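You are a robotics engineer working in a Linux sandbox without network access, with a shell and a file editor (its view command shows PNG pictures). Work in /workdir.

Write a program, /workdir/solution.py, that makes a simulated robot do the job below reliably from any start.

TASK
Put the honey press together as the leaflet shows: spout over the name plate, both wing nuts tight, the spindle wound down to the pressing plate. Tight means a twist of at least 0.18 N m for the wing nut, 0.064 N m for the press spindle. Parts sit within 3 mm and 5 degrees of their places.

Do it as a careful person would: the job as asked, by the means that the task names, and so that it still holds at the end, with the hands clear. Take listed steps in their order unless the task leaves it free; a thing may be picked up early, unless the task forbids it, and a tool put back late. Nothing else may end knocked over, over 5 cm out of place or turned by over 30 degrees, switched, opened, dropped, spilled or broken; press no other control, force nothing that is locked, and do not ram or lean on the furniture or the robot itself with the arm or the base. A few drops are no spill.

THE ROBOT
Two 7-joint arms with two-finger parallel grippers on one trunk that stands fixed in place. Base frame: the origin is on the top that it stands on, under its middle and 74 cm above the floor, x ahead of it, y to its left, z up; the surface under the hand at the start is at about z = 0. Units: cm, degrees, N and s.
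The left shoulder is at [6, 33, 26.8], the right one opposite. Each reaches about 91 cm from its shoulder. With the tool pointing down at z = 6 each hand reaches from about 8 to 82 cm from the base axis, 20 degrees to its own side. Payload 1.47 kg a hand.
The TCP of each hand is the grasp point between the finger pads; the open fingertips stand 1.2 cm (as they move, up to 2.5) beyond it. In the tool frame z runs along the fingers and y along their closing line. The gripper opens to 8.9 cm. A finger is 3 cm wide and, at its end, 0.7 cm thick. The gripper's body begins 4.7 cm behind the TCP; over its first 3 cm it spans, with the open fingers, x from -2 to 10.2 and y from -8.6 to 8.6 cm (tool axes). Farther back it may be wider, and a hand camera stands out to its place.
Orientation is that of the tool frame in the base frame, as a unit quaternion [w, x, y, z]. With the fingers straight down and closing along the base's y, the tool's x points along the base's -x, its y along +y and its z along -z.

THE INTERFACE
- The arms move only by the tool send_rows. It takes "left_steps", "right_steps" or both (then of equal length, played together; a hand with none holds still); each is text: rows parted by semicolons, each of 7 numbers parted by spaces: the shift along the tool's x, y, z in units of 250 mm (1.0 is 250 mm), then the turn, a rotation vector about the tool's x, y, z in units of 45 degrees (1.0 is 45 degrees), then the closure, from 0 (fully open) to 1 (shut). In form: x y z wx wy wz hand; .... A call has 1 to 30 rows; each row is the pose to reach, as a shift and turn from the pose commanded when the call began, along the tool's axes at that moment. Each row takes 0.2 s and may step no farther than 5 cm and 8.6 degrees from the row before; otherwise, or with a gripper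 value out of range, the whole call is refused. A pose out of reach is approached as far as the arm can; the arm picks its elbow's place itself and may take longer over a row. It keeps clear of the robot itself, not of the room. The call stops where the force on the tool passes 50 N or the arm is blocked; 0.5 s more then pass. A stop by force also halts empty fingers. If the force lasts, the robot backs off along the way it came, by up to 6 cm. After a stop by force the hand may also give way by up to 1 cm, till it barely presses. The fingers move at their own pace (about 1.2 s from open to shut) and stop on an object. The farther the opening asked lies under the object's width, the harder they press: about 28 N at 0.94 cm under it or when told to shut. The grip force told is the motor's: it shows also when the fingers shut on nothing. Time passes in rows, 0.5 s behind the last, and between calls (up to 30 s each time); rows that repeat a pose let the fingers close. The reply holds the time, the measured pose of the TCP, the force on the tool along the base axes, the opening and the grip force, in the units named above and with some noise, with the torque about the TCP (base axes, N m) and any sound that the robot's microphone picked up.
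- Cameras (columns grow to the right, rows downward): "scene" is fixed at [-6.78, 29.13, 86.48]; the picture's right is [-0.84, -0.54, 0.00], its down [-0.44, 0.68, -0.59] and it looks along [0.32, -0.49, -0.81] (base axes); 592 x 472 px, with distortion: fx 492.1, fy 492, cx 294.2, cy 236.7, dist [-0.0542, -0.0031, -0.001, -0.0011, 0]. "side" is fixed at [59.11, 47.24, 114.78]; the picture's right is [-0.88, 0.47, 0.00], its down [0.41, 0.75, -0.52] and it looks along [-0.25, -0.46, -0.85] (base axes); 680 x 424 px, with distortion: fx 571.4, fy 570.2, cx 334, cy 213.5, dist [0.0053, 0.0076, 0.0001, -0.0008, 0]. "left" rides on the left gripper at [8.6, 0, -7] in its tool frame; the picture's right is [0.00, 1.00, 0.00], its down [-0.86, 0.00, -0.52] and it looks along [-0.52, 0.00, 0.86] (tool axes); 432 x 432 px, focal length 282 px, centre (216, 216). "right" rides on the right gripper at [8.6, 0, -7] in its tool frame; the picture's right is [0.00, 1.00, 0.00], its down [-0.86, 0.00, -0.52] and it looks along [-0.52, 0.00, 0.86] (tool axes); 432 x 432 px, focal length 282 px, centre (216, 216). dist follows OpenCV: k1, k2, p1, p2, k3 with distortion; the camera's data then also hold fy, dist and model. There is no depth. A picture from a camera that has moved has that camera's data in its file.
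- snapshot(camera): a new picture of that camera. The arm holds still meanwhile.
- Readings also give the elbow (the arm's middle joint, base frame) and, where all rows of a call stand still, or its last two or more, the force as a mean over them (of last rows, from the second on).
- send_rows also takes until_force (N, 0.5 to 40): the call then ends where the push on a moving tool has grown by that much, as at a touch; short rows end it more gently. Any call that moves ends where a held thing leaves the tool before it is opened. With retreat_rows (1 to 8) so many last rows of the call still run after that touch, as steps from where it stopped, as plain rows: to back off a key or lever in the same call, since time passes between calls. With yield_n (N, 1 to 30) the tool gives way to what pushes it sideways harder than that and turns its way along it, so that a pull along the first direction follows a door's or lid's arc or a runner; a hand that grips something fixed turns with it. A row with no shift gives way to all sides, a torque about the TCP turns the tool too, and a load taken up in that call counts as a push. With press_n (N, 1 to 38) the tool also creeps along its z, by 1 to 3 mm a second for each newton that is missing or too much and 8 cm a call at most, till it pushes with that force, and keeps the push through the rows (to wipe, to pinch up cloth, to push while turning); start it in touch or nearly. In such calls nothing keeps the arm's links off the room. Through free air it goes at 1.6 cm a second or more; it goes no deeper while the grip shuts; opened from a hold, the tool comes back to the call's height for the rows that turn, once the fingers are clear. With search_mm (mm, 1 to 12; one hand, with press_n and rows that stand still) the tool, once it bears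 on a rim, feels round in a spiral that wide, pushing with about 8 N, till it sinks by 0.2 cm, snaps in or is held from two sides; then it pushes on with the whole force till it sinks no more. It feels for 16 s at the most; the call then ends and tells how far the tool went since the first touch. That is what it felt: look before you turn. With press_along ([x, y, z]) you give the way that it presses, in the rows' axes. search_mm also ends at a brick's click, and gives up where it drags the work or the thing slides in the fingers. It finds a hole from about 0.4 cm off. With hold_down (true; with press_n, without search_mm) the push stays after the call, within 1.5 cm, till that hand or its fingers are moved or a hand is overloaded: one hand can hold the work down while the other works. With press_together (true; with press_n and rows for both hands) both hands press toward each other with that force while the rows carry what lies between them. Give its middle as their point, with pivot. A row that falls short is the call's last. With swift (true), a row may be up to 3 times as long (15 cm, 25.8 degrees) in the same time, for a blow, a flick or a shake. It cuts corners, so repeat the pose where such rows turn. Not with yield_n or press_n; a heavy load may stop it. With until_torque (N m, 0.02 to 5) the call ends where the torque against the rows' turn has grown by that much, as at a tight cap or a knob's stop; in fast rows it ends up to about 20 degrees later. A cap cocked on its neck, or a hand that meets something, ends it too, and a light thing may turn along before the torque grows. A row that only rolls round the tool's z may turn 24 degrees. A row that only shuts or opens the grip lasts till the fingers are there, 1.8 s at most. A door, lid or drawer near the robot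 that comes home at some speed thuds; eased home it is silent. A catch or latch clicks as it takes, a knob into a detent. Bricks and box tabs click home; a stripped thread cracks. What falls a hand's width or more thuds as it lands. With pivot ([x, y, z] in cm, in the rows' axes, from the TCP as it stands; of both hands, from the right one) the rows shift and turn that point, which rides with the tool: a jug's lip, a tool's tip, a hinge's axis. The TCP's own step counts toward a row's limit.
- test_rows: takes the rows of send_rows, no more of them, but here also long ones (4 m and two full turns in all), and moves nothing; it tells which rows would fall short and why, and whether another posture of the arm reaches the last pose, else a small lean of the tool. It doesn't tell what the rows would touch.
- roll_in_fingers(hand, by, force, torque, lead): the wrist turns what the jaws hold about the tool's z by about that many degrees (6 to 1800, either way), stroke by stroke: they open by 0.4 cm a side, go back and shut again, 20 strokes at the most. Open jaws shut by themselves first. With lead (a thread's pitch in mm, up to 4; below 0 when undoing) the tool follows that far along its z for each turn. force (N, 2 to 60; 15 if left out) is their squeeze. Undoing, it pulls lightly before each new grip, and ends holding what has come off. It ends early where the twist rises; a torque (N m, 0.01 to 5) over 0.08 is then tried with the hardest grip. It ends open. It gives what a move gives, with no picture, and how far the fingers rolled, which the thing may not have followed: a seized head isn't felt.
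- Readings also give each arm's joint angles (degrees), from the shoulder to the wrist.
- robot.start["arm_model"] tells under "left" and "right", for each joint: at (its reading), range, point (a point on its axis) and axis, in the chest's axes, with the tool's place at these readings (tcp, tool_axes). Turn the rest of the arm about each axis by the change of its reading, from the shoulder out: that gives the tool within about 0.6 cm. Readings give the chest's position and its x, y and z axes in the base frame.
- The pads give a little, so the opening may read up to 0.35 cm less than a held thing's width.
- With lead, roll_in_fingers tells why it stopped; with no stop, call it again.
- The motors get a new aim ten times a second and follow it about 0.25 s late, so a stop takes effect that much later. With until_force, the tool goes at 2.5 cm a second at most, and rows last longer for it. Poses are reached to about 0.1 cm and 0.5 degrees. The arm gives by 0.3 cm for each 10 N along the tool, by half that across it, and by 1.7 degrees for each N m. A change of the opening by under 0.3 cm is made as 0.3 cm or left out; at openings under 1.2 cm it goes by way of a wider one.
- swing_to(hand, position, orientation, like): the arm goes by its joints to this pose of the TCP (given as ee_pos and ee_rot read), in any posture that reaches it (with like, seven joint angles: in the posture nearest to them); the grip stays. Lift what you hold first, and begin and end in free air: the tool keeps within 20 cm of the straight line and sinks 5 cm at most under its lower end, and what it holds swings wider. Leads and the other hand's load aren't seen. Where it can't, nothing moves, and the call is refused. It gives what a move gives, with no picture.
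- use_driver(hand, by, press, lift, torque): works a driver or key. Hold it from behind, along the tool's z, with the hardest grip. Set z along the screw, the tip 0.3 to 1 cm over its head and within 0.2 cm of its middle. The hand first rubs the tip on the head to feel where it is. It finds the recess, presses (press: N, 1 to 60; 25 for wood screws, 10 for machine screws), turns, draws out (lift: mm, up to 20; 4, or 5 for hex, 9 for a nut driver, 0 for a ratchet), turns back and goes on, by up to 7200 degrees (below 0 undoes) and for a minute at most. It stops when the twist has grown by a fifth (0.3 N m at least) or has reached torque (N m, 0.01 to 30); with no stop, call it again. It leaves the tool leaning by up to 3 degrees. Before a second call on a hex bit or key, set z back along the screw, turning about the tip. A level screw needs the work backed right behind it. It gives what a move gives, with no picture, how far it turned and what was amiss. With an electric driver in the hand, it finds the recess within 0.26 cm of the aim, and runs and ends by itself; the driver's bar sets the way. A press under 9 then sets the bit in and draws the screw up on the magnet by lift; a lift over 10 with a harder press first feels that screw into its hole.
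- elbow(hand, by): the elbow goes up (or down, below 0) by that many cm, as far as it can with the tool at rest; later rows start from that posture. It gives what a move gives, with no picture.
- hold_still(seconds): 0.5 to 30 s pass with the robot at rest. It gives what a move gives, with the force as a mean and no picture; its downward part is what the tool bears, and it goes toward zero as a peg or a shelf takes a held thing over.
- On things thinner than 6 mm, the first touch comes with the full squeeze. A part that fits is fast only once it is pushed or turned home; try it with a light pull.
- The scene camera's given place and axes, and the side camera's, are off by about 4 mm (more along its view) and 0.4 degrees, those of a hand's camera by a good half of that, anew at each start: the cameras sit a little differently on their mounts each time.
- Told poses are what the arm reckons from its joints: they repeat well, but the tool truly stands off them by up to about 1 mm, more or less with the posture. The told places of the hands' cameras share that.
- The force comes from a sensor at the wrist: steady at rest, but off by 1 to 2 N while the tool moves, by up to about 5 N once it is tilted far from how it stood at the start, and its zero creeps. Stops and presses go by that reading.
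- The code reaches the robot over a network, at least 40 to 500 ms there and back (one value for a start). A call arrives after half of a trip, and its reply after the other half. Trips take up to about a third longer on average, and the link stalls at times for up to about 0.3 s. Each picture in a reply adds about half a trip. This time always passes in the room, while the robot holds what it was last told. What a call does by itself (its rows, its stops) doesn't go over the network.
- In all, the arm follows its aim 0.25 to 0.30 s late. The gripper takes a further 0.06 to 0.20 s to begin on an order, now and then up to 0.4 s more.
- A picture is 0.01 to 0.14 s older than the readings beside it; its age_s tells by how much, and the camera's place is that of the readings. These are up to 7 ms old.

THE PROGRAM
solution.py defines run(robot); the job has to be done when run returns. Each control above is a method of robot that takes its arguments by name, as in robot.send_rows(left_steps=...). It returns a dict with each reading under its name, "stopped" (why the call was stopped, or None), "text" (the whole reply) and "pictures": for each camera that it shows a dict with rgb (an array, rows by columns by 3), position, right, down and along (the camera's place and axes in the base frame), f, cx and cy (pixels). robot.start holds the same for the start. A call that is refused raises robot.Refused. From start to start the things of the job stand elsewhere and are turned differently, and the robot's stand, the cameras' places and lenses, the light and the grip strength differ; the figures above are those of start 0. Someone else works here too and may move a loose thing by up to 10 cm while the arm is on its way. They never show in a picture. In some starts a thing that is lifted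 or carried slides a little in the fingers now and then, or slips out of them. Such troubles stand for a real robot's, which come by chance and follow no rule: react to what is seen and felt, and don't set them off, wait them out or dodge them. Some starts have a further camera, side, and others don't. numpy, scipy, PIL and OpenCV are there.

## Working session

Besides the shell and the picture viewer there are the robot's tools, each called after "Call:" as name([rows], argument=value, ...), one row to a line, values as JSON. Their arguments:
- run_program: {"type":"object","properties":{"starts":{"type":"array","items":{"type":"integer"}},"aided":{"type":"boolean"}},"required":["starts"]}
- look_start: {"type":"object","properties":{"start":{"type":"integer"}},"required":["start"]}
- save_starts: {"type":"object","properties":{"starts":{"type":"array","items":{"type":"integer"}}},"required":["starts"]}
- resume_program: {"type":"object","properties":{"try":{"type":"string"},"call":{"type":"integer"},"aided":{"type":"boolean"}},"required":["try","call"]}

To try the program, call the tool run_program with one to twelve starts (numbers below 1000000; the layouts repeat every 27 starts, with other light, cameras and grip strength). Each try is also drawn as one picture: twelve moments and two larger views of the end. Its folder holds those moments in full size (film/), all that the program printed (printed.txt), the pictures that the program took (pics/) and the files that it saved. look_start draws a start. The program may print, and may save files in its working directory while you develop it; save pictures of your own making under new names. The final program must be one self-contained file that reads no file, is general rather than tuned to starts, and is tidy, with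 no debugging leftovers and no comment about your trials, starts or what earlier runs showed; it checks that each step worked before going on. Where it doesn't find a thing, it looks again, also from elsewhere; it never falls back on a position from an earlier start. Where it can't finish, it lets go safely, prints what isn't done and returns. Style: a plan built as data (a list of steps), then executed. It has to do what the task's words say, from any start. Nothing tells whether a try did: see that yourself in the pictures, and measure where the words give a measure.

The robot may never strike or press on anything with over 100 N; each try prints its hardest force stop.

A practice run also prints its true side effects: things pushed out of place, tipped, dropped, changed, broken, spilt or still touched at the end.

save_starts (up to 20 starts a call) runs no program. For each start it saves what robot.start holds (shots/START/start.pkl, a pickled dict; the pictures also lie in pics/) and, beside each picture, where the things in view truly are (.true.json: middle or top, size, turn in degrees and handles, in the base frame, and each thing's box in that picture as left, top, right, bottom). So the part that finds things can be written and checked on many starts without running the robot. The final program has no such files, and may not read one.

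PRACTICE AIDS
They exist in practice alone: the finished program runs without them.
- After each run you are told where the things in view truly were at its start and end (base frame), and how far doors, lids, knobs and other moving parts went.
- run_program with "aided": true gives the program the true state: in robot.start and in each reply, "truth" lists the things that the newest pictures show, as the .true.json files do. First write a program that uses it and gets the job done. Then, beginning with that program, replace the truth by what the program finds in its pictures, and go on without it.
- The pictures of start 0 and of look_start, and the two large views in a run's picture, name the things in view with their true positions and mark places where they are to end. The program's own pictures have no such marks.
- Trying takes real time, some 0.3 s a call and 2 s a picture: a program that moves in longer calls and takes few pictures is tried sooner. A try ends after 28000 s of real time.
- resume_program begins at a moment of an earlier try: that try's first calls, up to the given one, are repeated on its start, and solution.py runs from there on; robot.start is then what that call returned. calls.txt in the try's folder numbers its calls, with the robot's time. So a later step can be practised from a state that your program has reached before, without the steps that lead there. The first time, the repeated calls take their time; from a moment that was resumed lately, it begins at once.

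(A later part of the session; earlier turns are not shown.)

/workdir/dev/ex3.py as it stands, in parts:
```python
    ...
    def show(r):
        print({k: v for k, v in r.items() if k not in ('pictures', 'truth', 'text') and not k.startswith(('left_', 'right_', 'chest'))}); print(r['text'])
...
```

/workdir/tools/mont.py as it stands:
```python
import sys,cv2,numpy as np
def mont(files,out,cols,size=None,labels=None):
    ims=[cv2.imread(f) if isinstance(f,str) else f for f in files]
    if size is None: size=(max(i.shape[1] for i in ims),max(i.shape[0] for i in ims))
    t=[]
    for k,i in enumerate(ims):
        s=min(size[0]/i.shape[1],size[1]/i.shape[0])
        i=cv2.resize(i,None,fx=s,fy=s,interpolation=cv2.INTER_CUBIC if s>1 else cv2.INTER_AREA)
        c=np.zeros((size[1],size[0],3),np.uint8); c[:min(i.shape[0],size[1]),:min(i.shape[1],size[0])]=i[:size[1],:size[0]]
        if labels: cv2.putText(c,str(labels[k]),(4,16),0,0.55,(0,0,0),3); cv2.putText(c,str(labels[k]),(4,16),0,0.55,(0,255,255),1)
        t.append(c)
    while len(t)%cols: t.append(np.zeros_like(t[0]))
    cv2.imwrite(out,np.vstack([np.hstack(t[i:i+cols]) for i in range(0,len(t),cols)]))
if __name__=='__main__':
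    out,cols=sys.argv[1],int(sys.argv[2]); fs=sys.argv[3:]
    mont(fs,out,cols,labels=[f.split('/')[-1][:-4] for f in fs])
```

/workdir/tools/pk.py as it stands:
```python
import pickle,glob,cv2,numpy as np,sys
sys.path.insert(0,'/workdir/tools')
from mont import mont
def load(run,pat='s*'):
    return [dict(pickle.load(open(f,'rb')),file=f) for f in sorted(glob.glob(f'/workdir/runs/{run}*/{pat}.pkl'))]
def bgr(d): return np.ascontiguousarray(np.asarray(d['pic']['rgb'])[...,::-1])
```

```bash
cd /workdir; mkdir -p src; cat > src/10_geom.py <<'E'
"""Assembles the honey press as its leaflet shows.

The hand cameras find the parts, whose models are fitted to the edges in the pictures. A model
of the arms chooses grips and postures that keep clear of the room. The job is the list PLAN at
the end of this file; every step is checked by a look, or by the twist felt, before the next.
Lengths are in cm, angles in degrees, poses are 4 x 4 matrices in the base frame.
"""
import itertools
import math
from dataclasses import dataclass, field

import cv2
import numpy as np
from scipy import ndimage
from scipy.sparse.csgraph import dijkstra
from scipy.spatial.transform import Rotation


class Setback(Exception):
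    """A step did not work out this time and may be tried again."""


# ---------------------------------------------------------------------------- poses

def pose(position=(0, 0, 0), axes=None):
    T = np.eye(4)
    T[:3, 3] = position
    if axes is not None:
        T[:3, :3] = axes
    return T


def shift(x=0.0, y=0.0, z=0.0):
    return pose((x, y, z))


def turn(axis, angle):
    return pose(axes=Rotation.from_euler(axis, angle, degrees=True).as_matrix())


def nudge(v):
    """The pose given by a shift v[:3] and a rotation vector v[3:6]."""
    return pose(v[:3], cv2.Rodrigues(np.radians(np.array(v[3:6], float)))[0])


def inverse(T):
    return pose(-T[:3, :3].T @ T[:3, 3], T[:3, :3].T)


def apply(T, points):
    return points @ T[:3, :3].T + T[:3, 3]


def difference(A, B):
    """The shift and rotation vector that lead from A to B, along A's axes."""
    D = inverse(A) @ B
    return np.r_[D[:3, 3], Rotation.from_matrix(D[:3, :3]).as_rotvec(degrees=True)]


def apart(A, B):
    """Distance and angle between two poses."""
    v = difference(A, B)
    return np.linalg.norm(v[:3]), np.linalg.norm(v[3:])


def heading(T):
    """The direction of a pose's x axis, seen from above."""
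    return math.degrees(math.atan2(T[1, 0], T[0, 0]))


def lean(T):
    """The angle between a pose's z axis and the vertical."""
    return math.degrees(math.acos(np.clip(T[2, 2], -1, 1)))


def wrap(angle, period=360):
    return (angle + period / 2) % period - period / 2


def unit(v):
    return v / np.maximum(np.linalg.norm(v, axis=-1, keepdims=True), 1e-9)


def standing(x, y, z=0.0, yaw=0.0):
    return shift(x, y, z) @ turn('z', yaw)


DOWN = turn('y', 180)


# ---------------------------------------------------------------------------- solids

class Solid:
    """A convex prism or a tube along its own z. It serves for clearance, sight and edges."""

    def __init__(self, span, outline=None, radius=None, bore=0.0, at=None):
        self.span, self.radius, self.bore = span, radius, bore
        self.at = np.eye(4) if at is None else at
        self.outline = None if outline is None else np.array(outline, float)
        self.normals = np.array([[0, 0, -1.0], [0, 0, 1.0]])
        self.offsets = np.array([-span[0], span[1]], float)
        if outline is not None:
            side = np.roll(self.outline, -1, 0) - self.outline
            out = unit(np.c_[side[:, 1], -side[:, 0]])
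            out *= np.sign(np.sum(out * (self.outline - self.outline.mean(0)), 1))[:, None]
            self.normals = np.r_[self.normals, np.c_[out, np.zeros(len(out))]]
            self.offsets = np.r_[self.offsets, np.sum(out * self.outline, 1)]

    def placed(self, T):
        return Solid(self.span, self.outline, self.radius, self.bore, T @ self.at)

    def distance(self, points):
        """Signed distance of points from the surface; never too large."""
        local = (points - self.at[:3, 3]) @ self.at[:3, :3]
        along = np.maximum(self.span[0] - local[..., 2], local[..., 2] - self.span[1])
        if self.outline is None:
            across = np.hypot(local[..., 0], local[..., 1])
            across = np.maximum(across - self.radius, self.bore - across if self.bore else -np.inf)
        else:
            across = (local @ self.normals[2:].T - self.offsets[2:]).max(-1)
        return np.hypot(np.maximum(along, 0), np.maximum(across, 0)) + np.minimum(np.maximum(along, across), 0)

    def hides(self, eye, points):
        """Which of the points the solid hides from the eye."""
        back = inverse(self.at)
        eye = apply(back, eye)
        ray = apply(back, points) - eye
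        slope = ray @ self.normals.T
        t = (self.offsets - 0.01 - self.normals @ eye) / np.where(np.abs(slope) < 1e-9, 1e-9, slope)
        enter = np.where(slope <= -1e-9, t, 0).max(1)
        leave = np.where(slope > -1e-9, t, 1).min(1)
        hollow = 0
        if self.outline is None:
            a, b = np.sum(ray[:, :2] ** 2, 1) + 1e-12, ray[:, :2] @ eye[:2]

            def chord(radius):
                half = np.sqrt(np.maximum(b * b - a * (eye[:2] @ eye[:2] - radius ** 2), 0))
                return np.maximum(enter, (-b - half) / a), np.minimum(leave, (half - b) / a)

            enter, leave = chord(self.radius - 0.02)
            if self.bore:
                first, last = chord(self.bore + 0.02)
                hollow = np.maximum(last - first, 0)
        return (leave - enter - hollow) * np.linalg.norm(ray, axis=1) > 0.01

    def edges(self, eye, step):
        """Points on the edges and on the contour seen from the eye, and their tangents."""
        lines, points, tangents = [], [], []
        if self.outline is None:
            for radius, z in itertools.product({self.radius, self.bore} - {0}, self.span):
                a = np.linspace(0, 2 * np.pi, max(12, int(2 * np.pi * radius / step)), endpoint=False)
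                points.append(np.c_[radius * np.cos(a), radius * np.sin(a), np.full(len(a), z)])
                tangents.append(np.c_[-np.sin(a), np.cos(a), 0 * a])
            ex, ey, _ = apply(inverse(self.at), eye)
            if math.hypot(ex, ey) > self.radius:
                for side in (-1, 1):
                    a = math.atan2(ey, ex) + side * math.acos(self.radius / math.hypot(ex, ey))
                    lines.append([(self.radius * math.cos(a), self.radius * math.sin(a), z) for z in self.span])
        else:
            for a, b in zip(self.outline, np.roll(self.outline, -1, 0)):
                lines += [[(*a, z), (*b, z)] for z in self.span] + [[(*a, z) for z in self.span]]
        for a, b in np.array(lines, float).reshape(-1, 2, 3):
            count = int(np.linalg.norm(b - a) / step + 0.5)
            points.append(a + (b - a) * ((np.arange(count) + 0.5) / max(count, 1))[:, None])
            tangents.append(np.tile(unit(b - a), (count, 1)))
        return apply(self.at, np.concatenate(points)), np.concatenate(tangents) @ self.at[:3, :3].T


def box(xs, ys, zs, at=None):
    return Solid(zs, [(xs[0], ys[0]), (xs[1], ys[0]), (xs[1], ys[1]), (xs[0], ys[1])], at=at)


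def tube(radius, span, bore=0.0, at=None):
    return Solid(span, radius=radius, bore=bore, at=at)


def placed(solids, T):
    return [solid.placed(T) for solid in solids]

E
cat > src/20_parts.py <<'E'

# ---------------------------------------------------------------------------- the parts
# Each part has its origin in the middle of its underside, with z up as it ends up in the press.

POST = 7.8            # from the middle of the frame to each post
BASE_TOP = 1.5
SHOULDER = 13.6       # where the cross bar rests on the posts
STUD_TOP = 16.0
PAN_FLOOR = 0.25
COMB_TOP = 5.2
BAR_TOP = 1.4
BUSH_TOP = 2.4
PLATE_TOP = 4.8
SPINDLE_TOP = 9.2
KNOB_BOTTOM = 7.6
WING = [(0.8, 0.3), (1.7, 0.7), (2.0, 2.0), (1.85, 2.2), (1.35, 2.2), (0.8, 1.2)]
KNOB = [(2.5 * math.cos(a), 2.5 * math.sin(a)) for a in np.radians(np.arange(0, 360, 60))]

SHAPES = {
    'frame': [box((-6.75, 6.75), (-10, 10), (0, BASE_TOP)), tube(6.5, (BASE_TOP, 2.0), 6.0)]
    + [tube(radius, span, at=shift(y=y)) for y in (-POST, POST)
       for radius, span in ((0.75, (BASE_TOP, SHOULDER)), (0.4, (SHOULDER, STUD_TOP)))],
    'pan': [tube(5.8, (0, 3), 5.55), tube(5.55, (0, PAN_FLOOR)), tube(4.7, (PAN_FLOOR, 0.8), 4.45),
            tube(0.55, (5.8, 8.8), at=shift(z=1.0) @ turn('y', 90))],
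    'basket': [tube(4.3, (0, 8), 4.05), tube(4.05, (0, COMB_TOP))],
    'plate': [tube(3.9, (0, 0.4)), tube(1.0, (0.4, PLATE_TOP))],
    'bar': [box((-9.7, 9.7), (-1.5, 1.5), (0, BAR_TOP)), tube(1.3, (BAR_TOP, BUSH_TOP), 0.7)]
    + [tube(0.5, (BAR_TOP - 0.01, BAR_TOP), at=shift(x)) for x in (-POST, POST)],
    'nut': [tube(0.9, (0, 1.2), 0.48)]
    + [Solid((-0.17, 0.17), WING, at=turn('z', a) @ turn('x', 90)) for a in (0, 180)],
    'spindle': [Solid((KNOB_BOTTOM, SPINDLE_TOP), KNOB), tube(0.58, (0.8, KNOB_BOTTOM)), tube(0.42, (0, 0.8))],
    'rest': [box((-7, 7), (-2.2, 2.2), (0, 0.8)), tube(1.6, (0.8, 4), 0.65)]
    + [tube(0.33, (0.8, 1.8), at=shift(x)) for x in (-5, 5)],
    'leaflet': [box((0, 32), (-21, 21), (-1, 0), at=turn('y', -55))],
}

E
cat > src/30_kin.py <<'E'

# ---------------------------------------------------------------------------- model of the arms

LINKS = np.array([[0, 0, 0], [0, 0, 0], [0, 0, 29.3], [5.25, 0, 0], [-7.75, 0, 34.25], [0, 0, 0],
                  [-7.6, 0, 9.7], [0, 0, 14.98]])
CAMERA = shift(8.585, 0, -7.008) @ turn('y', -31.13) @ turn('z', 90)
WIDEST = 8.88
# link, one end, other end, radius: of the right arm; the left one is its mirror image
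CAPSULES = [(0, (0, -1.5, 0), (0, 5, 0), 5.3),
            (1, (0, 8, 0), (0, 8, 12), 4.8), (1, (0, 5, 12.5), (0, 0, 12.5), 5.0), (1, (0, 0, 16), (0, 0, 19), 4.7),
            (2, (0, 0, -7), (4, 0, -2), 4.7), (2, (5.25, 1, 0), (5.25, -5, 0), 4.9),
            (3, (0, -7.5, 0), (-7.75, -7.5, 9), 4.3), (3, (-7.75, -4, 9.5), (-7.75, 0, 9.5), 4.6),
            (3, (-7.75, 0, 13), (-7.75, 0, 18), 4.3),
            (4, (0, -1, -14), (0, -6, -7), 3.7), (4, (0, -6.3, -3.5), (0, -6.3, 0), 3.7),
            (5, (0, -3, 0), (0, 1.5, 0), 4.2), (5, (-4, 0, 0), (-7.6, 0, -1), 4.2), (5, (-7.6, 0, 2), (-7.6, 0, 9), 4.1)]
MAST = [((0, 0, 0), (0, 0, 5), 5.0), ((7, 0, 8), (-11, 0, 10), 3.5), ((0.5, 0, 10), (-16.5, 0, 70), 2.4),
        ((-15, 0, 76), (-11, 0, 83), 7.0)]
# margins to the room: of the links, the hand's body and the fingers; and to the robot itself
LINK_MARGIN, HAND_MARGIN, FINGER_MARGIN, SELF_MARGIN = 1.8, 0.7, 0.08, 1.0


def beads(a, b, radius, gap=3.5):
    """Spheres (x, y, z, radius) that fill a capsule."""
    count = 1 + math.ceil(math.dist(a, b) / gap)
    return np.c_[np.linspace(a, b, count), np.full(count, radius)]


def fingertip(opening):
    """How far the fingertips stand beyond the TCP."""
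    return math.sqrt(5.5 ** 2 - (opening / 2 - 0.89) ** 2) - 3.0


def finger_spheres(opening):
    y, z = opening / 2, fingertip(opening)
    side = [(x, y + 0.35, z - back, 0.35) for x in np.linspace(-1.2, 1.2, 5) for back in (0.35, 0.95)]
    side += [(x, y + 0.6, z - back, 0.6) for x in (-0.95, 0, 0.95) for back in (1.5, 2.5, 3.5)]
    return np.array([(x, s * y, z, r) for x, y, z, r in side for s in (-1, 1)])


def hand_spheres(opening):
    y, z = opening / 2, fingertip(opening)
    a = math.radians(40.2) - math.asin((y - 0.89) / 5.5)
    knuckle = (3.5 + 4.4 * math.cos(a) - 2.4 * math.sin(a), -9.1 + 4.4 * math.sin(a) + 2.4 * math.cos(a))
    side = [(0, y + 1.3, z - 5, 1.4), (0, (y + 1.3 + knuckle[0]) / 2, (z - 5 + knuckle[1]) / 2, 1.4),
            (0, *knuckle, 1.3), (0, 1.2, -6.7, 2.1), (0, 3.6, -6.7, 2.1), (1.3, 4.7, -5.5, 0.8),
            (-1.3, 4.7, -5.5, 0.8), (0, 2.7, -9.5, 2.9), (0, 1.2, -12.5, 3.9), (0, 4.8, -16.5, 1.3)]
    middle = [(8.7, 0, -8.3, 2.8), (5.3, 0, -11, 1.4), (-4, 0, -10, 2.6), (-4, 0, -13, 2.6), (0, 0, -9, 3.0)]
    return np.array([(x, s * y, z, r) for x, y, z, r in side for s in (-1, 1)] + middle)


def hand_solids(opening):
    """What of the hand gets in the way of its camera."""
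    y, z = opening / 2, fingertip(opening)
    return [box((-1.6, 1.6), sorted((s * (y - 0.08), s * (y + thick))), span) for s in (-1, 1)
            for thick, span in ((0.85, (z - 1, z + 0.1)), (1.35, (z - 4.3, z - 0.7)), (4.5, (-8, z - 4)))]


def carried(frames, spheres):
    """The spheres' middles for each of many poses."""
    return spheres[:, :3] @ frames[:, :3, :3].transpose(0, 2, 1) + frames[:, None, :3, 3]


def room_gap(middles, radii, solids):
    """For each set of spheres, its least distance from the solids."""
    gap = np.full(len(middles), np.inf)
    low, high = middles.min(1), middles.max(1)
    bound = np.linalg.norm(high - low, axis=1) / 2 + radii.max() + 4
    for solid in solids:
        near = solid.distance((low + high) / 2) < bound
        gap[near] = np.minimum(gap[near], (solid.distance(middles[near]) - radii).min(1))
    return gap


def sphere_gap(middles, radii, others, other_radii):
    square = np.sum(middles ** 2, -1)[..., None] + np.sum(others ** 2, -1)[..., None, :] \
        - 2 * middles @ np.swapaxes(others, -1, -2)
    return (np.sqrt(np.maximum(square, 0)) - radii[:, None] - other_radii).min((1, 2))


@dataclass
class Room:
    """What an arm must keep clear of: solids, the robot's other parts, and its own load's size."""
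    solids: list
    robot: np.ndarray
    openings: tuple
    load: np.ndarray = field(default_factory=lambda: np.zeros((0, 4)))

    def __post_init__(self):
        self.hand = np.concatenate([hand_spheres(w) for w in self.openings])
        self.fingers = np.concatenate([finger_spheres(w) for w in self.openings])

    def hand_gap(self, tools):
        """Clearance of the hand and its load at many tool poses."""
        body = np.r_[self.hand, self.load]
        middles = carried(tools, body)
        fingers = room_gap(carried(tools, self.fingers), self.fingers[:, 3] + FINGER_MARGIN, self.solids[1:])
        table = room_gap(carried(tools, self.fingers), self.fingers[:, 3] + FINGER_MARGIN, self.solids[:1])
        return np.min([room_gap(middles, body[:, 3] + HAND_MARGIN, self.solids), 4 * fingers,
                       np.where(table < 0, table, np.inf),
                       sphere_gap(middles, body[:, 3] + SELF_MARGIN, self.robot[:, :3], self.robot[:, 3])], 0)


class Chain:
    """Kinematics and shape of one arm. Its methods take many postures at once."""

    def __init__(self, model, chest):
        self.shoulder = np.array(model['point'][0]) + chest
        mirror = math.copysign(1, model['axis'][0][2])
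        self.signs = np.array([mirror, 1, mirror, 1, mirror, 1, mirror])
        self.limits = np.array(model['range'], float).T
        self.spheres = [np.concatenate([beads(a, b, r) for k, a, b, r in CAPSULES if k == link]) * [1, mirror, 1, 1]
                        for link in range(6)]
        x, y, z = self.shoulder
        self.column = np.r_[beads((x, y, 2), (x, y, z - 5), 4.8), [(x, y, -1, 6.6)]]
        self.starts = self.random_postures(40)

    def random_postures(self, count):
        return np.random.default_rng(1).uniform([-110, -70, -90, 50, -150, 10, -170],
                                                [130, 50, 90, 150, 150, 130, 170], (count, 7))

    def frames(self, q):
        """The frames of the seven links and of the tool."""
        angles = np.radians(np.atleast_2d(q) * self.signs)
        T = np.tile(pose(self.shoulder), (len(angles), 1, 1))
        frames = np.empty((len(angles), 8, 4, 4))
        for k, (c, s) in enumerate(zip(np.cos(angles).T[:, :, None], np.sin(angles).T[:, :, None])):
            T[:, :3, 3] += T[:, :3, :3] @ LINKS[k]
            i, j = (2, 0) if k % 2 else (0, 1)
            T[:, :3, i], T[:, :3, j] = c * T[:, :3, i] + s * T[:, :3, j], c * T[:, :3, j] - s * T[:, :3, i]
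            frames[:, k] = T
        frames[:, 7] = T @ (pose(LINKS[7]) @ turn('z', 180))
        return frames

    def track(self, q, goals, rounds, damping=1e-4):
        """Goes to the goals with the least joint motion, as the robot does. Gives the miss too."""
        for k in range(rounds + 1):
            frames = self.frames(q)
            tool = frames[:, 7]
            spin = Rotation.from_matrix(goals[:, :3, :3] @ tool[:, :3, :3].transpose(0, 2, 1)).as_rotvec()
            error = np.c_[(goals[:, :3, 3] - tool[:, :3, 3]) / 20, spin]
            if k == rounds:
                return q, 20 * np.linalg.norm(error, axis=1)
            axes = np.stack([frames[:, j, :3, 2 - j % 2] for j in range(7)], 1) * self.signs[:, None]
            J = np.concatenate([np.cross(axes, tool[:, None, :3, 3] - frames[:, :7, :3, 3]) / 20, axes], 2)
            step = (J @ np.linalg.solve(J.transpose(0, 2, 1) @ J + damping * np.eye(6), error[..., None]))[..., 0]
            q = q + np.degrees(step / np.maximum(1, np.abs(step).max(1, keepdims=True) / 0.6))

    def body(self, q, opening):
        """All spheres of the arm in one posture."""
        frames = self.frames(q)[0]
        groups = list(zip(frames, self.spheres)) + [(frames[7], hand_spheres(opening)),
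                                                    (frames[7], finger_spheres(opening)[::5])]
        return np.concatenate([np.c_[apply(T, s[:, :3]), s[:, 3]] for T, s in groups])

    def clearance(self, q, room):
        """By how much each posture keeps its margins; below 0 it does not."""
        frames = self.frames(q)
        links = [(carried(frames[:, k], s), s[:, 3]) for k, s in enumerate(self.spheres)]
        hand = np.r_[room.hand, room.load, room.fingers[::6]]
        links.append((carried(frames[:, 7], hand), hand[:, 3]))

        def group(*which):
            return np.concatenate([links[k][0] for k in which], 1), np.concatenate([links[k][1] for k in which])

        arm, radii = group(1, 2, 3, 4, 5)
        gaps = [room.hand_gap(frames[:, 7]), room_gap(arm, radii + LINK_MARGIN, room.solids),
                sphere_gap(arm, radii + SELF_MARGIN, room.robot[:, :3], room.robot[:, 3]),
                sphere_gap(*group(3, 4, 5, 6), self.column[:, :3], self.column[:, 3] + SELF_MARGIN),
                sphere_gap(*group(4, 5, 6), *group(0, 1)) - SELF_MARGIN,
                sphere_gap(*group(6), *group(2, 3)) - SELF_MARGIN,
                np.minimum(q - self.limits[0] - 8, self.limits[1] - 8 - q).min(1) / 8,
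                (q[:, 3] - 35) / 8]
        return np.min(gaps, 0)

    def follow(self, q, tools, room):
        """Runs each posture along its row of tool poses; gives the last posture and least clearance."""
        q, gap = q.copy(), np.full(len(q), np.inf)
        for k in range(tools.shape[1]):
            alive = np.flatnonzero(gap > -1)
            if not len(alive):
                break
            q[alive], miss = self.track(q[alive], tools[alive, k], 2)
            gap[alive] = np.minimum(gap[alive], np.where(miss < 0.1, self.clearance(q[alive], room), -9))
        return q, gap

    def way(self, start, goal, room, tilt=180):
        """Postures between which the joints may move in straight lines from start to goal."""
        ends = np.array([start, goal])
        end_gaps = np.minimum(self.clearance(ends, room), 1.0) - 0.15
        pointing = self.frames(ends)[:, 7, :3, 2]
        upright = np.cos(min(np.pi, np.arccos(np.clip(-pointing[:, 2].max(), -1, 1)) + np.radians(tilt)))

        def free(q):
            away = np.abs(q[:, None] - ends).max(2)
            need = np.minimum(end_gaps + np.maximum(away - 6, 0) / 15, 1.0).min(1)
            return (self.clearance(q, room) >= need) & (-self.frames(q)[:, 7, 2, 2] >= upright)

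        def line(a, b):
            return np.linspace(a, b, 2 + int(np.max(np.abs(b - a) * [2, 2, 2, 2, 1, 1, 0.6]) / 5))

        if free(line(start, goal)).all():
            return [goal]
        rng = np.random.default_rng(2)
        for spread in (1.0, 2.0):
            nodes = start + (goal - start) * rng.uniform(-0.2, 1.2, (500, 1)).clip(0, 1) \
                + rng.normal(0, spread, (500, 7)) * rng.uniform(4, 20, (500, 1))
            nodes = np.r_[ends, nodes[free(nodes)][:160]]
            lengths = np.linalg.norm((nodes[:, None] - nodes) * [1, 1, 1, 1, 0.7, 0.7, 0.4], axis=2) + 15
            checked = set()
            for _ in range(500):
                cost, before = dijkstra(lengths, indices=0, return_predecessors=True)
                if not np.isfinite(cost[1]):
                    break
                path = [1]
                while path[0]:
                    path.insert(0, before[path[0]])
                for a, b in zip(path, path[1:]):
                    if (a, b) not in checked and not free(line(nodes[a], nodes[b])).all():
                        lengths[a, b] = lengths[b, a] = 0
                        break
                    checked.add((a, b))
                else:
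                    return list(nodes[path[1:]])
        return None


def sampled(corners, step=2.5, angle=12):
    """Tool poses along many routes, each given by its corner poses."""
    corners = np.array(corners)
    tools = [corners[:, 0]]
    for A, B in zip(corners.transpose(1, 0, 2, 3), corners.transpose(1, 0, 2, 3)[1:]):
        move = B[:, :3, 3] - A[:, :3, 3]
        spin = Rotation.from_matrix(A[:, :3, :3].transpose(0, 2, 1) @ B[:, :3, :3]).as_rotvec(degrees=True)
        count = max(1, math.ceil(max(np.linalg.norm(move, axis=1).max() / step,
                                     np.linalg.norm(spin, axis=1).max() / angle)))
        for t in np.arange(1, count + 1) / count:
            T = A.copy()
            T[:, :3, 3] += t * move
            T[:, :3, :3] = A[:, :3, :3] @ Rotation.from_rotvec(t * spin, degrees=True).as_matrix()
            tools.append(T)
    return np.stack(tools, 1)


@dataclass
class Route:
    """Tool poses to pass in straight lines, and the posture found for the first of them."""
    corners: list
    cost: float = 0.0
    grip: object = None
    posture: np.ndarray = None
    straight: bool = False


def solve(chain, now, routes, room, loaded=None, most=24):
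    """The routes that the arm can run, best first. The room 'loaded' holds for the way there."""
    if not routes:
        return []
    loaded = loaded or room
    tools = sampled([route.corners for route in routes])
    gap = room.hand_gap(tools.reshape(-1, 4, 4)).reshape(len(routes), -1).min(1)
    gap = np.minimum(gap, loaded.hand_gap(tools[:, 0]))
    order = [k for k in np.argsort([r.cost for r in routes] - np.minimum(gap, 1.5), kind='stable') if gap[k] >= 0]
    found = []
    for first in range(0, len(order), most):
        chosen = np.array(order[first:first + most])
        seeds = np.r_[[now], chain.starts]
        which = np.repeat(chosen, len(seeds))
        q, _ = chain.track(np.tile(seeds, (len(chosen), 1)), tools[which, 0], 14, 1e-2)
        q, miss = chain.track(wrap(q), tools[which, 0], 2)
        good = (miss < 0.05) & np.all((q > chain.limits[0]) & (q < chain.limits[1]), 1)
        q, which = q[good], which[good]
        here = chain.frames(now)[0, 7]
        direct, way_gap = chain.follow(np.tile(now, (len(chosen), 1)),
                                       sampled([[here, T] for T in tools[chosen, 0]])[:, 1:], loaded)
        good = way_gap >= min(0.3, chain.clearance(now[None], loaded)[0] - 0.1)
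        straight = np.r_[np.zeros(len(q), bool), np.ones(good.sum(), bool)]
        q, which = np.r_[q, direct[good]], np.r_[which, chosen[good]]
        _, gaps = chain.follow(q, tools[which], room)
        costs = np.array([routes[k].cost for k in which]) + 3 * np.exp(-np.maximum(gaps, 0)) + 0.5 * ~straight \
            + np.abs(q - now) @ [1, 1, 1, 1, 1, 1, 0.3] / 250 + np.maximum(np.abs(q[:, 6]) - 135, 0) / 30
        for k in chosen:
            options = np.flatnonzero((which == k) & (gaps >= 0))
            if len(options):
                best = options[np.argmin(costs[options])]
                found.append(Route(routes[k].corners, costs[best], routes[k].grip, q[best], straight[best]))
        if found:
            break
    return sorted(found, key=lambda route: route.cost)

E
cat > src/50_arm.py <<'E'

# ---------------------------------------------------------------------------- driving the arms

class Arm:
    """One arm with its gripper and camera."""

    def __init__(self, robot, side, readings):
        self.robot, self.side, self.readings = robot, side, readings
        self.chain = Chain(robot.start['arm_model'][side], np.array(robot.start['chest position']))
        self.closure = 1 - self.reading('gripper_width') / WIDEST
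        self.mount = np.zeros(6)

    def reading(self, name):
        return np.array(self.readings[f'{self.side}_{name}'], float)

    @property
    def tool(self):
        w, x, y, z = self.reading('ee_rot')
        return pose(self.reading('ee_pos'), Rotation.from_quat([x, y, z, w]).as_matrix())

    @property
    def joints(self):
        return self.reading('joint angles')

    @property
    def opening(self):
        return float(self.reading('gripper_width'))

    def call(self, control, **arguments):
        try:
            reply = getattr(self.robot, control)(**arguments)
        except self.robot.Refused as refusal:
            raise Setback(f'{control} was refused: {refusal}') from None
        self.readings.update(reply)
        return reply

    def send(self, rows, **options):
        """Sends rows, each a shift and a rotation vector along the tool's axes."""
        text = '; '.join(' '.join(f'{v:.5f}' for v in [*(row[:3] / 25), *(row[3:] / 45), np.clip(self.closure, 0, 1)])
                         for row in rows)
        return self.call('send_rows', **{f'{self.side}_steps': text}, **options)

    def glide(self, goal, step=3.0, **options):
        """Moves straight toward the goal; gives the last reply, which may tell of a stop."""
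        while True:
            move = difference(self.tool, goal)
            count = max(1, math.ceil(max(np.linalg.norm(move[:3]) / step, np.linalg.norm(move[3:]) / 8)))
            rows = [move * k / count for k in range(1, min(count, 30) + 1)]
            aim = self.tool @ nudge(rows[-1])
            reply = self.send(rows, **options)
            if count <= 30 or reply['stopped'] or apart(self.tool, aim)[0] > 1 or apart(self.tool, aim)[1] > 3:
                return reply

    def move(self, goal, step=3.0, exact=False):
        """Moves straight to the goal, and with exact corrects what is left over."""
        for _ in range(4):
            reply = self.glide(goal, step)
            distance, angle = apart(self.tool, goal)
            if reply['stopped']:
                raise Setback(f'the {self.side} arm was stopped: {reply["stopped"]}')
            if distance < (0.03 if exact else 0.3) and angle < (0.25 if exact else 1.2):
                return
        if distance > 0.3 or angle > 1.2:
            raise Setback(f'the {self.side} arm fell short')

    def swing(self, posture):
        """Goes by the joints to a posture, in pieces short enough to keep near a straight line."""
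        start = self.joints
        path = self.chain.frames(np.linspace(start, posture, 21))[:, 7]
        chord = np.linspace(path[0, :3, 3], path[-1, :3, 3], 21)
        if np.linalg.norm(path[:, :3, 3] - chord, axis=1).max() > 14 or path[:, 2, 3].min() < chord[:, 2].min() - 3:
            self.swing((start + posture) / 2)
            return self.swing(posture)
        x, y, z, w = Rotation.from_matrix(path[-1, :3, :3]).as_quat()
        reply = self.call('swing_to', hand=self.side, position=path[-1, :3, 3].tolist(),
                          orientation=[w, x, y, z], like=posture.tolist())
        if reply['stopped'] or np.abs(self.joints - posture).max() > 12:
            raise Setback(f'the {self.side} arm did not reach its posture')

    def open(self, width):
        self.closure = 1 - width / WIDEST
        self.send([np.zeros(6)])

    def rest(self, seconds=0.5):
        self.call('hold_still', seconds=seconds)

E
cat > dev/aid.py <<'E'

# ---- development helpers
import pickle, time, re
np.set_printoptions(precision=2, suppress=True, linewidth=170)
class Spy:
    """Logs calls and stores pictures with readings."""
    def __init__(s, robot):
        s._r = robot; s.start = robot.start; s.Refused = robot.Refused; s.n = 0; s.last = dict(robot.start); s.tag = ''; s.quiet = False; s.extra = {}
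    def __getattr__(s, fn):
        def f(**kw):
            r = getattr(s._r, fn)(**kw); s.n += 1
            s.last.update({k: v for k, v in r.items() if k != 'pictures'})
            if fn == 'snapshot':
                pickle.dump({'pic': r['pictures'][kw['camera']], 'tag': s.tag, 'cam': kw['camera'], 'extra': s.extra, 'reply': {k: v for k, v in s.last.items() if k not in ('pictures', 'arm_model')}}, open('s%04d_%s.pkl' % (s.n, s.tag), 'wb'))
                return r
            side = kw.get('hand') or ('left' if 'left_steps' in kw else 'right')
            odd = [l for l in r['text'].split('\n') if l and not re.match(r'(time|left_|right_|chest|stops so far|hardest press|(left|right) joints allow)', l)]
            opts = {k: v for k, v in kw.items() if 'steps' not in k and k not in ('position', 'orientation', 'like', 'hand')}
            if 'time' in r and (not s.quiet or odd or r['stopped']):
                print('  #%d t%.0f %s %s %s p%s F%s T%s w%.2f g%.0f' % (s.n, r['time'], fn, side[0], opts or '', r[side + '_ee_pos'], r[side + '_force'], r[side + '_ft_torque'], r[side + '_gripper_width'], r[side + '_grasp_force']),
                      ('dq %.1f' % np.abs(np.array(kw['like']) - r[side + '_joint angles']).max()) if 'like' in kw else '', ('STOP ' + str(r['stopped'])) if r['stopped'] else '', ' | '.join(odd))
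            return r
        return f
NAMES = {'drip pan': 'pan', 'comb basket': 'basket', 'pressing plate': 'plate', 'cross bar': 'bar', 'wing nut': 'nut', 'press spindle': 'spindle', 'spindle rest': 'rest', 'honey press frame': 'frame', 'honey press leaflet': 'leaflet'}
def true_pose(t):
    k = NAMES[t['name']]; c = t['centre']; yaw = t['yaw']
    if k == 'frame': return standing(c[0], c[1], 0, yaw + 90)
    if k == 'leaflet': return standing(c[0], c[1], 0, yaw + 90) @ shift(-9.65)
    if k == 'pan': return standing(c[0], c[1], c[2] - 1.5, yaw - 90) @ shift(-1.5)
    return standing(*c, yaw) @ turn('x', t['tilt']) @ shift(z=-t['size'][2] / 2)
def true_world(things):
    W = {}
    for t in things:
        if t['name'] in NAMES: W.setdefault(NAMES[t['name']], []).append(true_pose(t))
    return W
E
cat > tmp/t.py <<'E'
import glob,json
exec(''.join(open(f).read() for f in sorted(glob.glob('src/*.py')))+open('dev/aid.py').read())
s=pickle.load(open('shots/0/start.pkl','rb'))
W=true_world(json.load(open('shots/0/pics/000_scene.true.json'))['things'])
ch={n:Chain(s['arm_model'][n],np.array(s['chest position'])) for n in('left','right')}
for n in ch: print(ch[n].frames(s[n+'_joint angles'])[0,7], s[n+'_ee_pos'])
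solids=[box((-50,150),(-150,150),(-10,0)),box((-50,150),(-60,-48),(0,150)),box((72,90),(-150,150),(0,150))]
for k,v in W.items():
    for T in v: solids+=placed(SHAPES[k],T)
robot=np.concatenate([beads(*m) for m in MAST]+[ch['left'].column,ch['left'].body(np.array([21.5, -34.5, -4.2, 127.7, -2.4, 86.7, -161.9]),8.8)])
room=Room(solids,robot,(4,))
print(ch['right'].clearance(np.array([[21.8,-33.7,5.7,138.6,3.2,74.9,-86],[-53.8, -69.8, 48.4, 133.8, 46.1, 102.3, 100.3],s['right_joint angles']]),room))
t=time.time()
routes=[Route([standing(38.5,-33.1,z,a)@DOWN for z in (18,5.5)]) for a in range(0,360,15)]
f=solve(ch['right'],np.array(s['right_joint angles']),routes,room)
print(time.time()-t)
for r in f: print(heading(r.corners[0]),r.cost,r.posture,r.straight)
t=time.time(); print(ch['right'].way(np.array(s['right_joint angles']),f[-1].posture,room),time.time()-t)
E
python3 tmp/t.py
```

```text
[[-1.    0.   -0.   45.91]
 [ 0.    1.    0.    5.51]
 [ 0.    0.   -1.   22.63]
 [ 0.    0.    0.    1.  ]] [45.96, 5.5, 22.7]
[[ -1.     0.     0.01  44.52]
 [  0.     1.    -0.   -33.63]
 [ -0.01  -0.    -1.    31.63]
 [  0.     0.     0.     1.  ]] [44.49, -33.61, 31.57]
[-1.73  0.79  0.76]
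0.7246835231781006
-150.0 0.7821324727803258 [-43.99 -33.46  40.91 148.46  24.52  60.46 129.21] True
-135.0 0.8188952203462669 [-41.03 -32.19  38.31 148.62  22.49  59.68 115.93] True
-120.00000000000001 0.8540081373007059 [-38.11 -31.09  35.7  148.77  20.58  59.01 102.55] True
-105.00000000000001 0.896282300070143 [-35.25 -30.14  33.1  148.9   18.77  58.45  89.08] True
-165.00000000000003 0.9903076019585833 [-46.98 -34.91  43.5  148.26  26.67  61.38 142.38] True
-45.000000000000014 1.084533289546884 [-24.34 -27.44  22.97 149.25  12.4   56.92  34.44] True
-29.999999999999996 1.1313744452925807 [-21.73 -26.99  20.52 149.31  10.97  56.67  20.63] True
-15.000000000000014 1.1770598888818014 [-19.17 -26.6   18.1  149.36   9.61  56.46   6.78] True
-90.00000000000001 1.1864858230405235 [-32.44 -29.31  30.52 149.01  17.05  57.97  75.52] True
-60.00000000000002 1.404605541869598 [-26.99 -27.98  25.46 149.18  13.88  57.22  48.2 ] True
-7.016709298534876e-15 1.4422744048431726 [-47.09 -34.97  43.59 148.25  26.75  61.42 -22.69] False
15.000000000000002 1.4688260047126755 [-52.   -37.8   47.67 147.88  30.48  63.27 -40.89] False
30.00000000000001 1.4762099000594016 [-49.22 -36.13  45.39 148.1   28.33  62.16 -54.05] False
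180.0 1.4873175906020082 [-75.23 -62.24  61.53 144.86  51.76  82.06 135.49] False
45.0 1.4910313002441327 [-48.48 -35.71  44.76 148.16  27.77  61.89 -68.56] False
59.999999999999986 1.5116505220207095 [-47.38 -35.12  43.84 148.23  26.96  61.51 -82.87] False
-75.0 1.5344389051862417 [-29.69 -28.59  27.98 149.1   15.43  57.56  61.89] True
75.0 1.5443888972593203 [ -53.28  -38.64   48.7   147.76   31.51   63.84 -101.77] False
89.99999999999999 1.8209156469483143 [ -49.88  -36.5    45.93  148.05   28.83   62.41 -114.47] False
165.00000000000003 1.92755982526924 [-80.66 -71.1   62.42 143.92  56.99  89.78 145.81] False
120.00000000000001 2.0697521326502963 [ -32.24  -29.25   30.34  149.01   16.93   57.94 -134.37] False
135.0 2.110971851800127 [ -14.23  -26.     13.4   149.44    7.03   56.14 -141.07] False
104.99999999999999 2.147611713429168 [ -51.43  -37.44   47.2   147.92   30.03   63.03 -130.5 ] False
149.99999999999997 2.6213077262030176 [  -6.21  -25.43    5.76  149.51    2.98   55.85 -152.68] False
[array([  -6.21,  -25.43,    5.76,  149.51,    2.98,   55.85, -152.68])] 0.014595746994018555
```

```bash
cd /workdir; cat > src/40_vision.py <<'E'

# ---------------------------------------------------------------------------- pictures

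def pick_up(image, pixels):
    """The image's values at an array of pixel places, which has three axes."""
    pixels = np.float32(pixels)
    return cv2.remap(image, pixels[..., 0], pixels[..., 1], cv2.INTER_LINEAR, borderMode=cv2.BORDER_REPLICATE)


class View:
    """A picture from a hand camera, with the place that it was taken from."""

    def __init__(self, picture, arm):
        self.arm, self.opening = arm, arm.opening
        self.rgb = np.float32(picture['rgb'])
        axes = Rotation.from_matrix(np.array([picture['right'], picture['down'], picture['along']]).T).as_matrix()
        self.told = pose(picture['position'], axes)
        self.tool = self.told @ inverse(CAMERA)
        self.focal, self.middle = picture['f'], np.array([picture['cx'], picture['cy']]) - 0.5
        self.size = np.array(self.rgb.shape[1::-1])
        smooth = cv2.GaussianBlur(self.rgb, (0, 0), 0.6)
        smooth /= np.median(smooth.reshape(-1, 3), 0).clip(70)
        self.contrast = smooth @ np.float32([[0.2, 0.9, 0.3], [0.3, -0.9, 0.3], [0.15, 0, -0.6]])

    @property
    def camera(self):
        return self.told @ nudge(self.arm.mount)

    def pixels(self, points):
        """Where points given in the camera's frame show."""
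        return self.focal * points[..., :2] / np.maximum(points[..., 2:], 1e-3) + self.middle

    def project(self, points):
        return self.pixels(apply(inverse(self.camera), points))

    def inside(self, pixels, rim=2):
        return np.all((pixels > rim) & (pixels < self.size - 1 - rim), -1)

    def ground(self, pixels, z):
        """The points at height z that show at these pixels."""
        pixels, camera = np.asarray(pixels, float), self.camera
        rays = np.concatenate([(pixels - self.middle) / self.focal, np.ones_like(pixels[..., :1])], -1) @ camera[:3, :3].T
        return camera[:3, 3] + rays * (z - camera[2, 3]) / np.minimum(rays[..., 2:], -1e-3)

    def outline(self, solids, T, others=(), step=5):
        """Visible edge points of solids at T (camera frame): in their frame, as pixels, their normals."""
        eye = inverse(T)[:3, 3]
        spacing = step * max(np.linalg.norm(eye), 8) / self.focal
        points, tangents = map(np.concatenate, zip(*[solid.edges(eye, spacing) for solid in solids]))
        seen = apply(T, points)
        keep = self.inside(self.pixels(seen), 4) & (seen[:, 2] > 2)
        for solid in solids:
            keep[keep] = ~solid.hides(eye, points[keep])
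        camera = self.camera
        for solid in [*others, *placed(hand_solids(self.opening), self.tool)]:
            keep[keep] = ~solid.hides(camera[:3, 3], apply(camera, seen[keep]))
        pixels = self.pixels(seen[keep])
        along = unit(self.pixels(apply(T, points[keep] + 0.01 * tangents[keep])) - pixels)
        return points[keep], pixels, along[:, ::-1] * [1, -1]

    def nearest_edges(self, pixels, normals, reach):
        """How far along each normal the likeliest edge lies, and how clear it is (0 to 1)."""
        steps = np.arange(-reach - 1, reach + 1.01, 0.5)
        line = pixels[:, None] + normals[:, None] * steps[:, None]
        aside = (normals[:, ::-1] * [1, -1])[:, None]
        profile = sum(pick_up(self.contrast, line + k * aside) for k in (-1.5, 0, 1.5)) / 3
        strength = np.linalg.norm(profile[:, 2:] - profile[:, :-2], axis=2)
        before, here, after = strength[:, :-2], strength[:, 1:-1], strength[:, 2:]
        offsets = steps[2:-2]
        merit = np.where((here >= before) & (here > after), here / (here + 0.05), 0) * np.exp(-(offsets / reach) ** 2)
        best = np.arange(len(pixels)), merit.argmax(1)
        bend = np.minimum(before[best] - 2 * here[best] + after[best], -1e-6)
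        offset = offsets[best[1]] + np.clip(0.25 * (before[best] - after[best]) / bend, -0.5, 0.5)
        return offset, np.where(merit[best] > 0, np.clip((here[best] - 0.012) / 0.03, 0, 1), 0)


@dataclass
class Fit:
    values: np.ndarray
    support: float      # share of the model's visible edge points that lie on an edge
    count: int
    spread: np.ndarray
    pose: np.ndarray = None


def fit_edges(sights, leeway, reaches):
    """Finds the values that lay models on the edges of pictures.

    A sight is (view, solids, place, others): place(values) is the solids' pose in the camera's
    frame, and others may hide them. leeway tells how far from zero each value is likely to be.
    """
    leeway = np.array(leeway, float)
    values, count = np.zeros(len(leeway)), 0
    support, matrix = 0.0, np.eye(len(leeway))
    for reach in reaches:
        slopes, misses, clear = [], [], []
        for view, solids, place, others in sights:
            points, pixels, normals = view.outline(solids, place(values), others)
            if len(points) < 4:
                continue
            miss, clearness = view.nearest_edges(pixels, normals, reach)
            moved = [view.pixels(apply(place(values + step), points)) - pixels for step in np.diag(leeway) * 1e-3]
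            slopes.append(np.sum(np.array(moved) * normals, 2).T * 1e3)
            misses.append(miss)
            clear.append(clearness)
        if not slopes:
            return Fit(values, 0.0, 0, leeway)
        slope, miss, clearness = map(np.concatenate, (slopes, misses, clear))
        step = np.zeros(len(leeway))
        for scale in (reach / 2, reach / 3, reach / 4):
            weight = clearness / (1 + ((miss - slope @ step) / scale) ** 2) ** 2 / max(scale, 1) ** 2
            matrix = slope.T @ (slope * weight[:, None]) + np.eye(len(leeway))
            step = np.linalg.solve(matrix, slope.T @ (weight * miss) - values / leeway)
        values = values + step * leeway
        support, count = np.mean(clearness * (np.abs(miss - slope @ step) < 1)), len(miss)
    return Fit(values, support, count, np.sqrt(np.diag(np.linalg.inv(matrix))) * leeway)


def fit_pose(views, solids, guess, leeway, reaches=(8, 5, 3, 2, 2), others=(), held=False):
    """Refines a pose, given in the base frame or, if held, in the tool's.

    leeway has six values: shifts and turns along the guess's own axes.
    """
    def sight(view):
        start = inverse(view.camera) @ (view.tool @ guess if held else guess)
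        return view, solids, lambda values: start @ nudge(values), others

    fit = fit_edges([sight(view) for view in views], np.maximum(leeway, 1e-4), reaches)
    fit.pose = guess @ nudge(fit.values)
    return fit

E
cat > tools/dv.py <<'E'
import glob,json,sys,os
os.chdir('/workdir'); sys.path.insert(0,'/workdir/tools')
exec(''.join(open(f).read() for f in sorted(glob.glob('/workdir/src/*.py')))+open('/workdir/dev/aid.py').read())
from pk import load,bgr
from mont import mont
class FakeArm:
    def __init__(s,side): s.side=side; s.mount=np.zeros(6); s.opening=8.88
def views(run,pat='s*'):
    arms={n:FakeArm(n) for n in('left','right')}; V=[]
    for d in load(run,pat):
        if d['cam'] in arms:
            a=arms[d['cam']]; a.opening=d['reply'].get(d['cam']+'_gripper_width',8.88)
            v=View(d['pic'],a); v.tag=d['tag']; v.d=d; v.n=int(os.path.basename(d['file'])[1:].split('_')[0]); V.append(v)
    return V
def overlay(v,items,size=600,pad=12,crop=True):
    px=[v.outline(s,inverse(v.camera)@T,step=3)[1] for s,T in items]
    A=np.concatenate(px) if px else []
    if crop and len(A): c=(A.min(0)+A.max(0))/2; h=(A.max(0)-A.min(0)).max()/2+pad
    else: c=v.middle; h=216
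    k=size/(2*h); M=np.array([[k,0,size/2-k*c[0]],[0,k,size/2-k*c[1]]])
    im=cv2.warpAffine(np.uint8(v.rgb[...,::-1]),M,(size,size),flags=cv2.INTER_CUBIC)
    for j,P in enumerate(px):
        for p in P@M[:,:2].T+M[:,2]: cv2.circle(im,(int(p[0]*16),int(p[1]*16)),14,[(255,0,0),(255,0,255),(0,255,0)][j%3],-1,cv2.LINE_AA,4)
    return im
def truth(st):
    th={}
    for f in glob.glob(f'shots/{st}/pics/*.true.json'):
        for t in json.load(open(f))['things']: th[(t['name'],tuple(t['centre']))]=t
    return list(th.values())
E
cat > tmp/t.py <<'E'
exec(open('tools/dv.py').read())
V=views('004'); W=true_world(truth(0))
ims=[]
for i,k in [(12,'frame'),(14,'frame'),(7,'pan'),(5,'bar'),(15,'basket'),(17,'plate'),(2,'nut'),(10,'spindle'),(19,'rest')]:
    T=W[k][0] if k!='nut' else min(W[k],key=lambda T:-T[1,3])
    f=fit_pose([V[i]],SHAPES[k],T,[.5,.5,.1,.1,.1,3]); print(k,f.values,f.support,f.count)
    ims.append(overlay(V[i],[(SHAPES[k],f.pose)]))
mont(ims,'tmp/a.png',3)
E
python3 tmp/t.py
```

```text
frame [ 0.01  0.06  0.1   0.05 -0.05 -0.22] 0.6988076 504
frame [ 0.07  0.09  0.27 -0.01 -0.05 -0.08] 0.6174559 539
pan [ 0.01 -0.02 -0.03  0.01  0.01  0.36] 0.79920995 332
bar [ 0.25  0.15  0.03 -0.    0.    0.63] 0.8089172 157
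basket [ 0.04 -0.    0.24 -0.01  0.04 -0.  ] 0.9060319 208
plate [-0.01  0.07  0.08 -0.   -0.01 -0.  ] 0.41192037 148
nut [-0.03 -0.02 -0.08 -0.    0.    0.11] 0.71236646 75
spindle [ 0.07  0.04 -0.02  0.   -0.    1.18] 0.1911747 105
rest [-0.05 -0.03  0.04  0.   -0.   -0.32] 0.7693129 146
```

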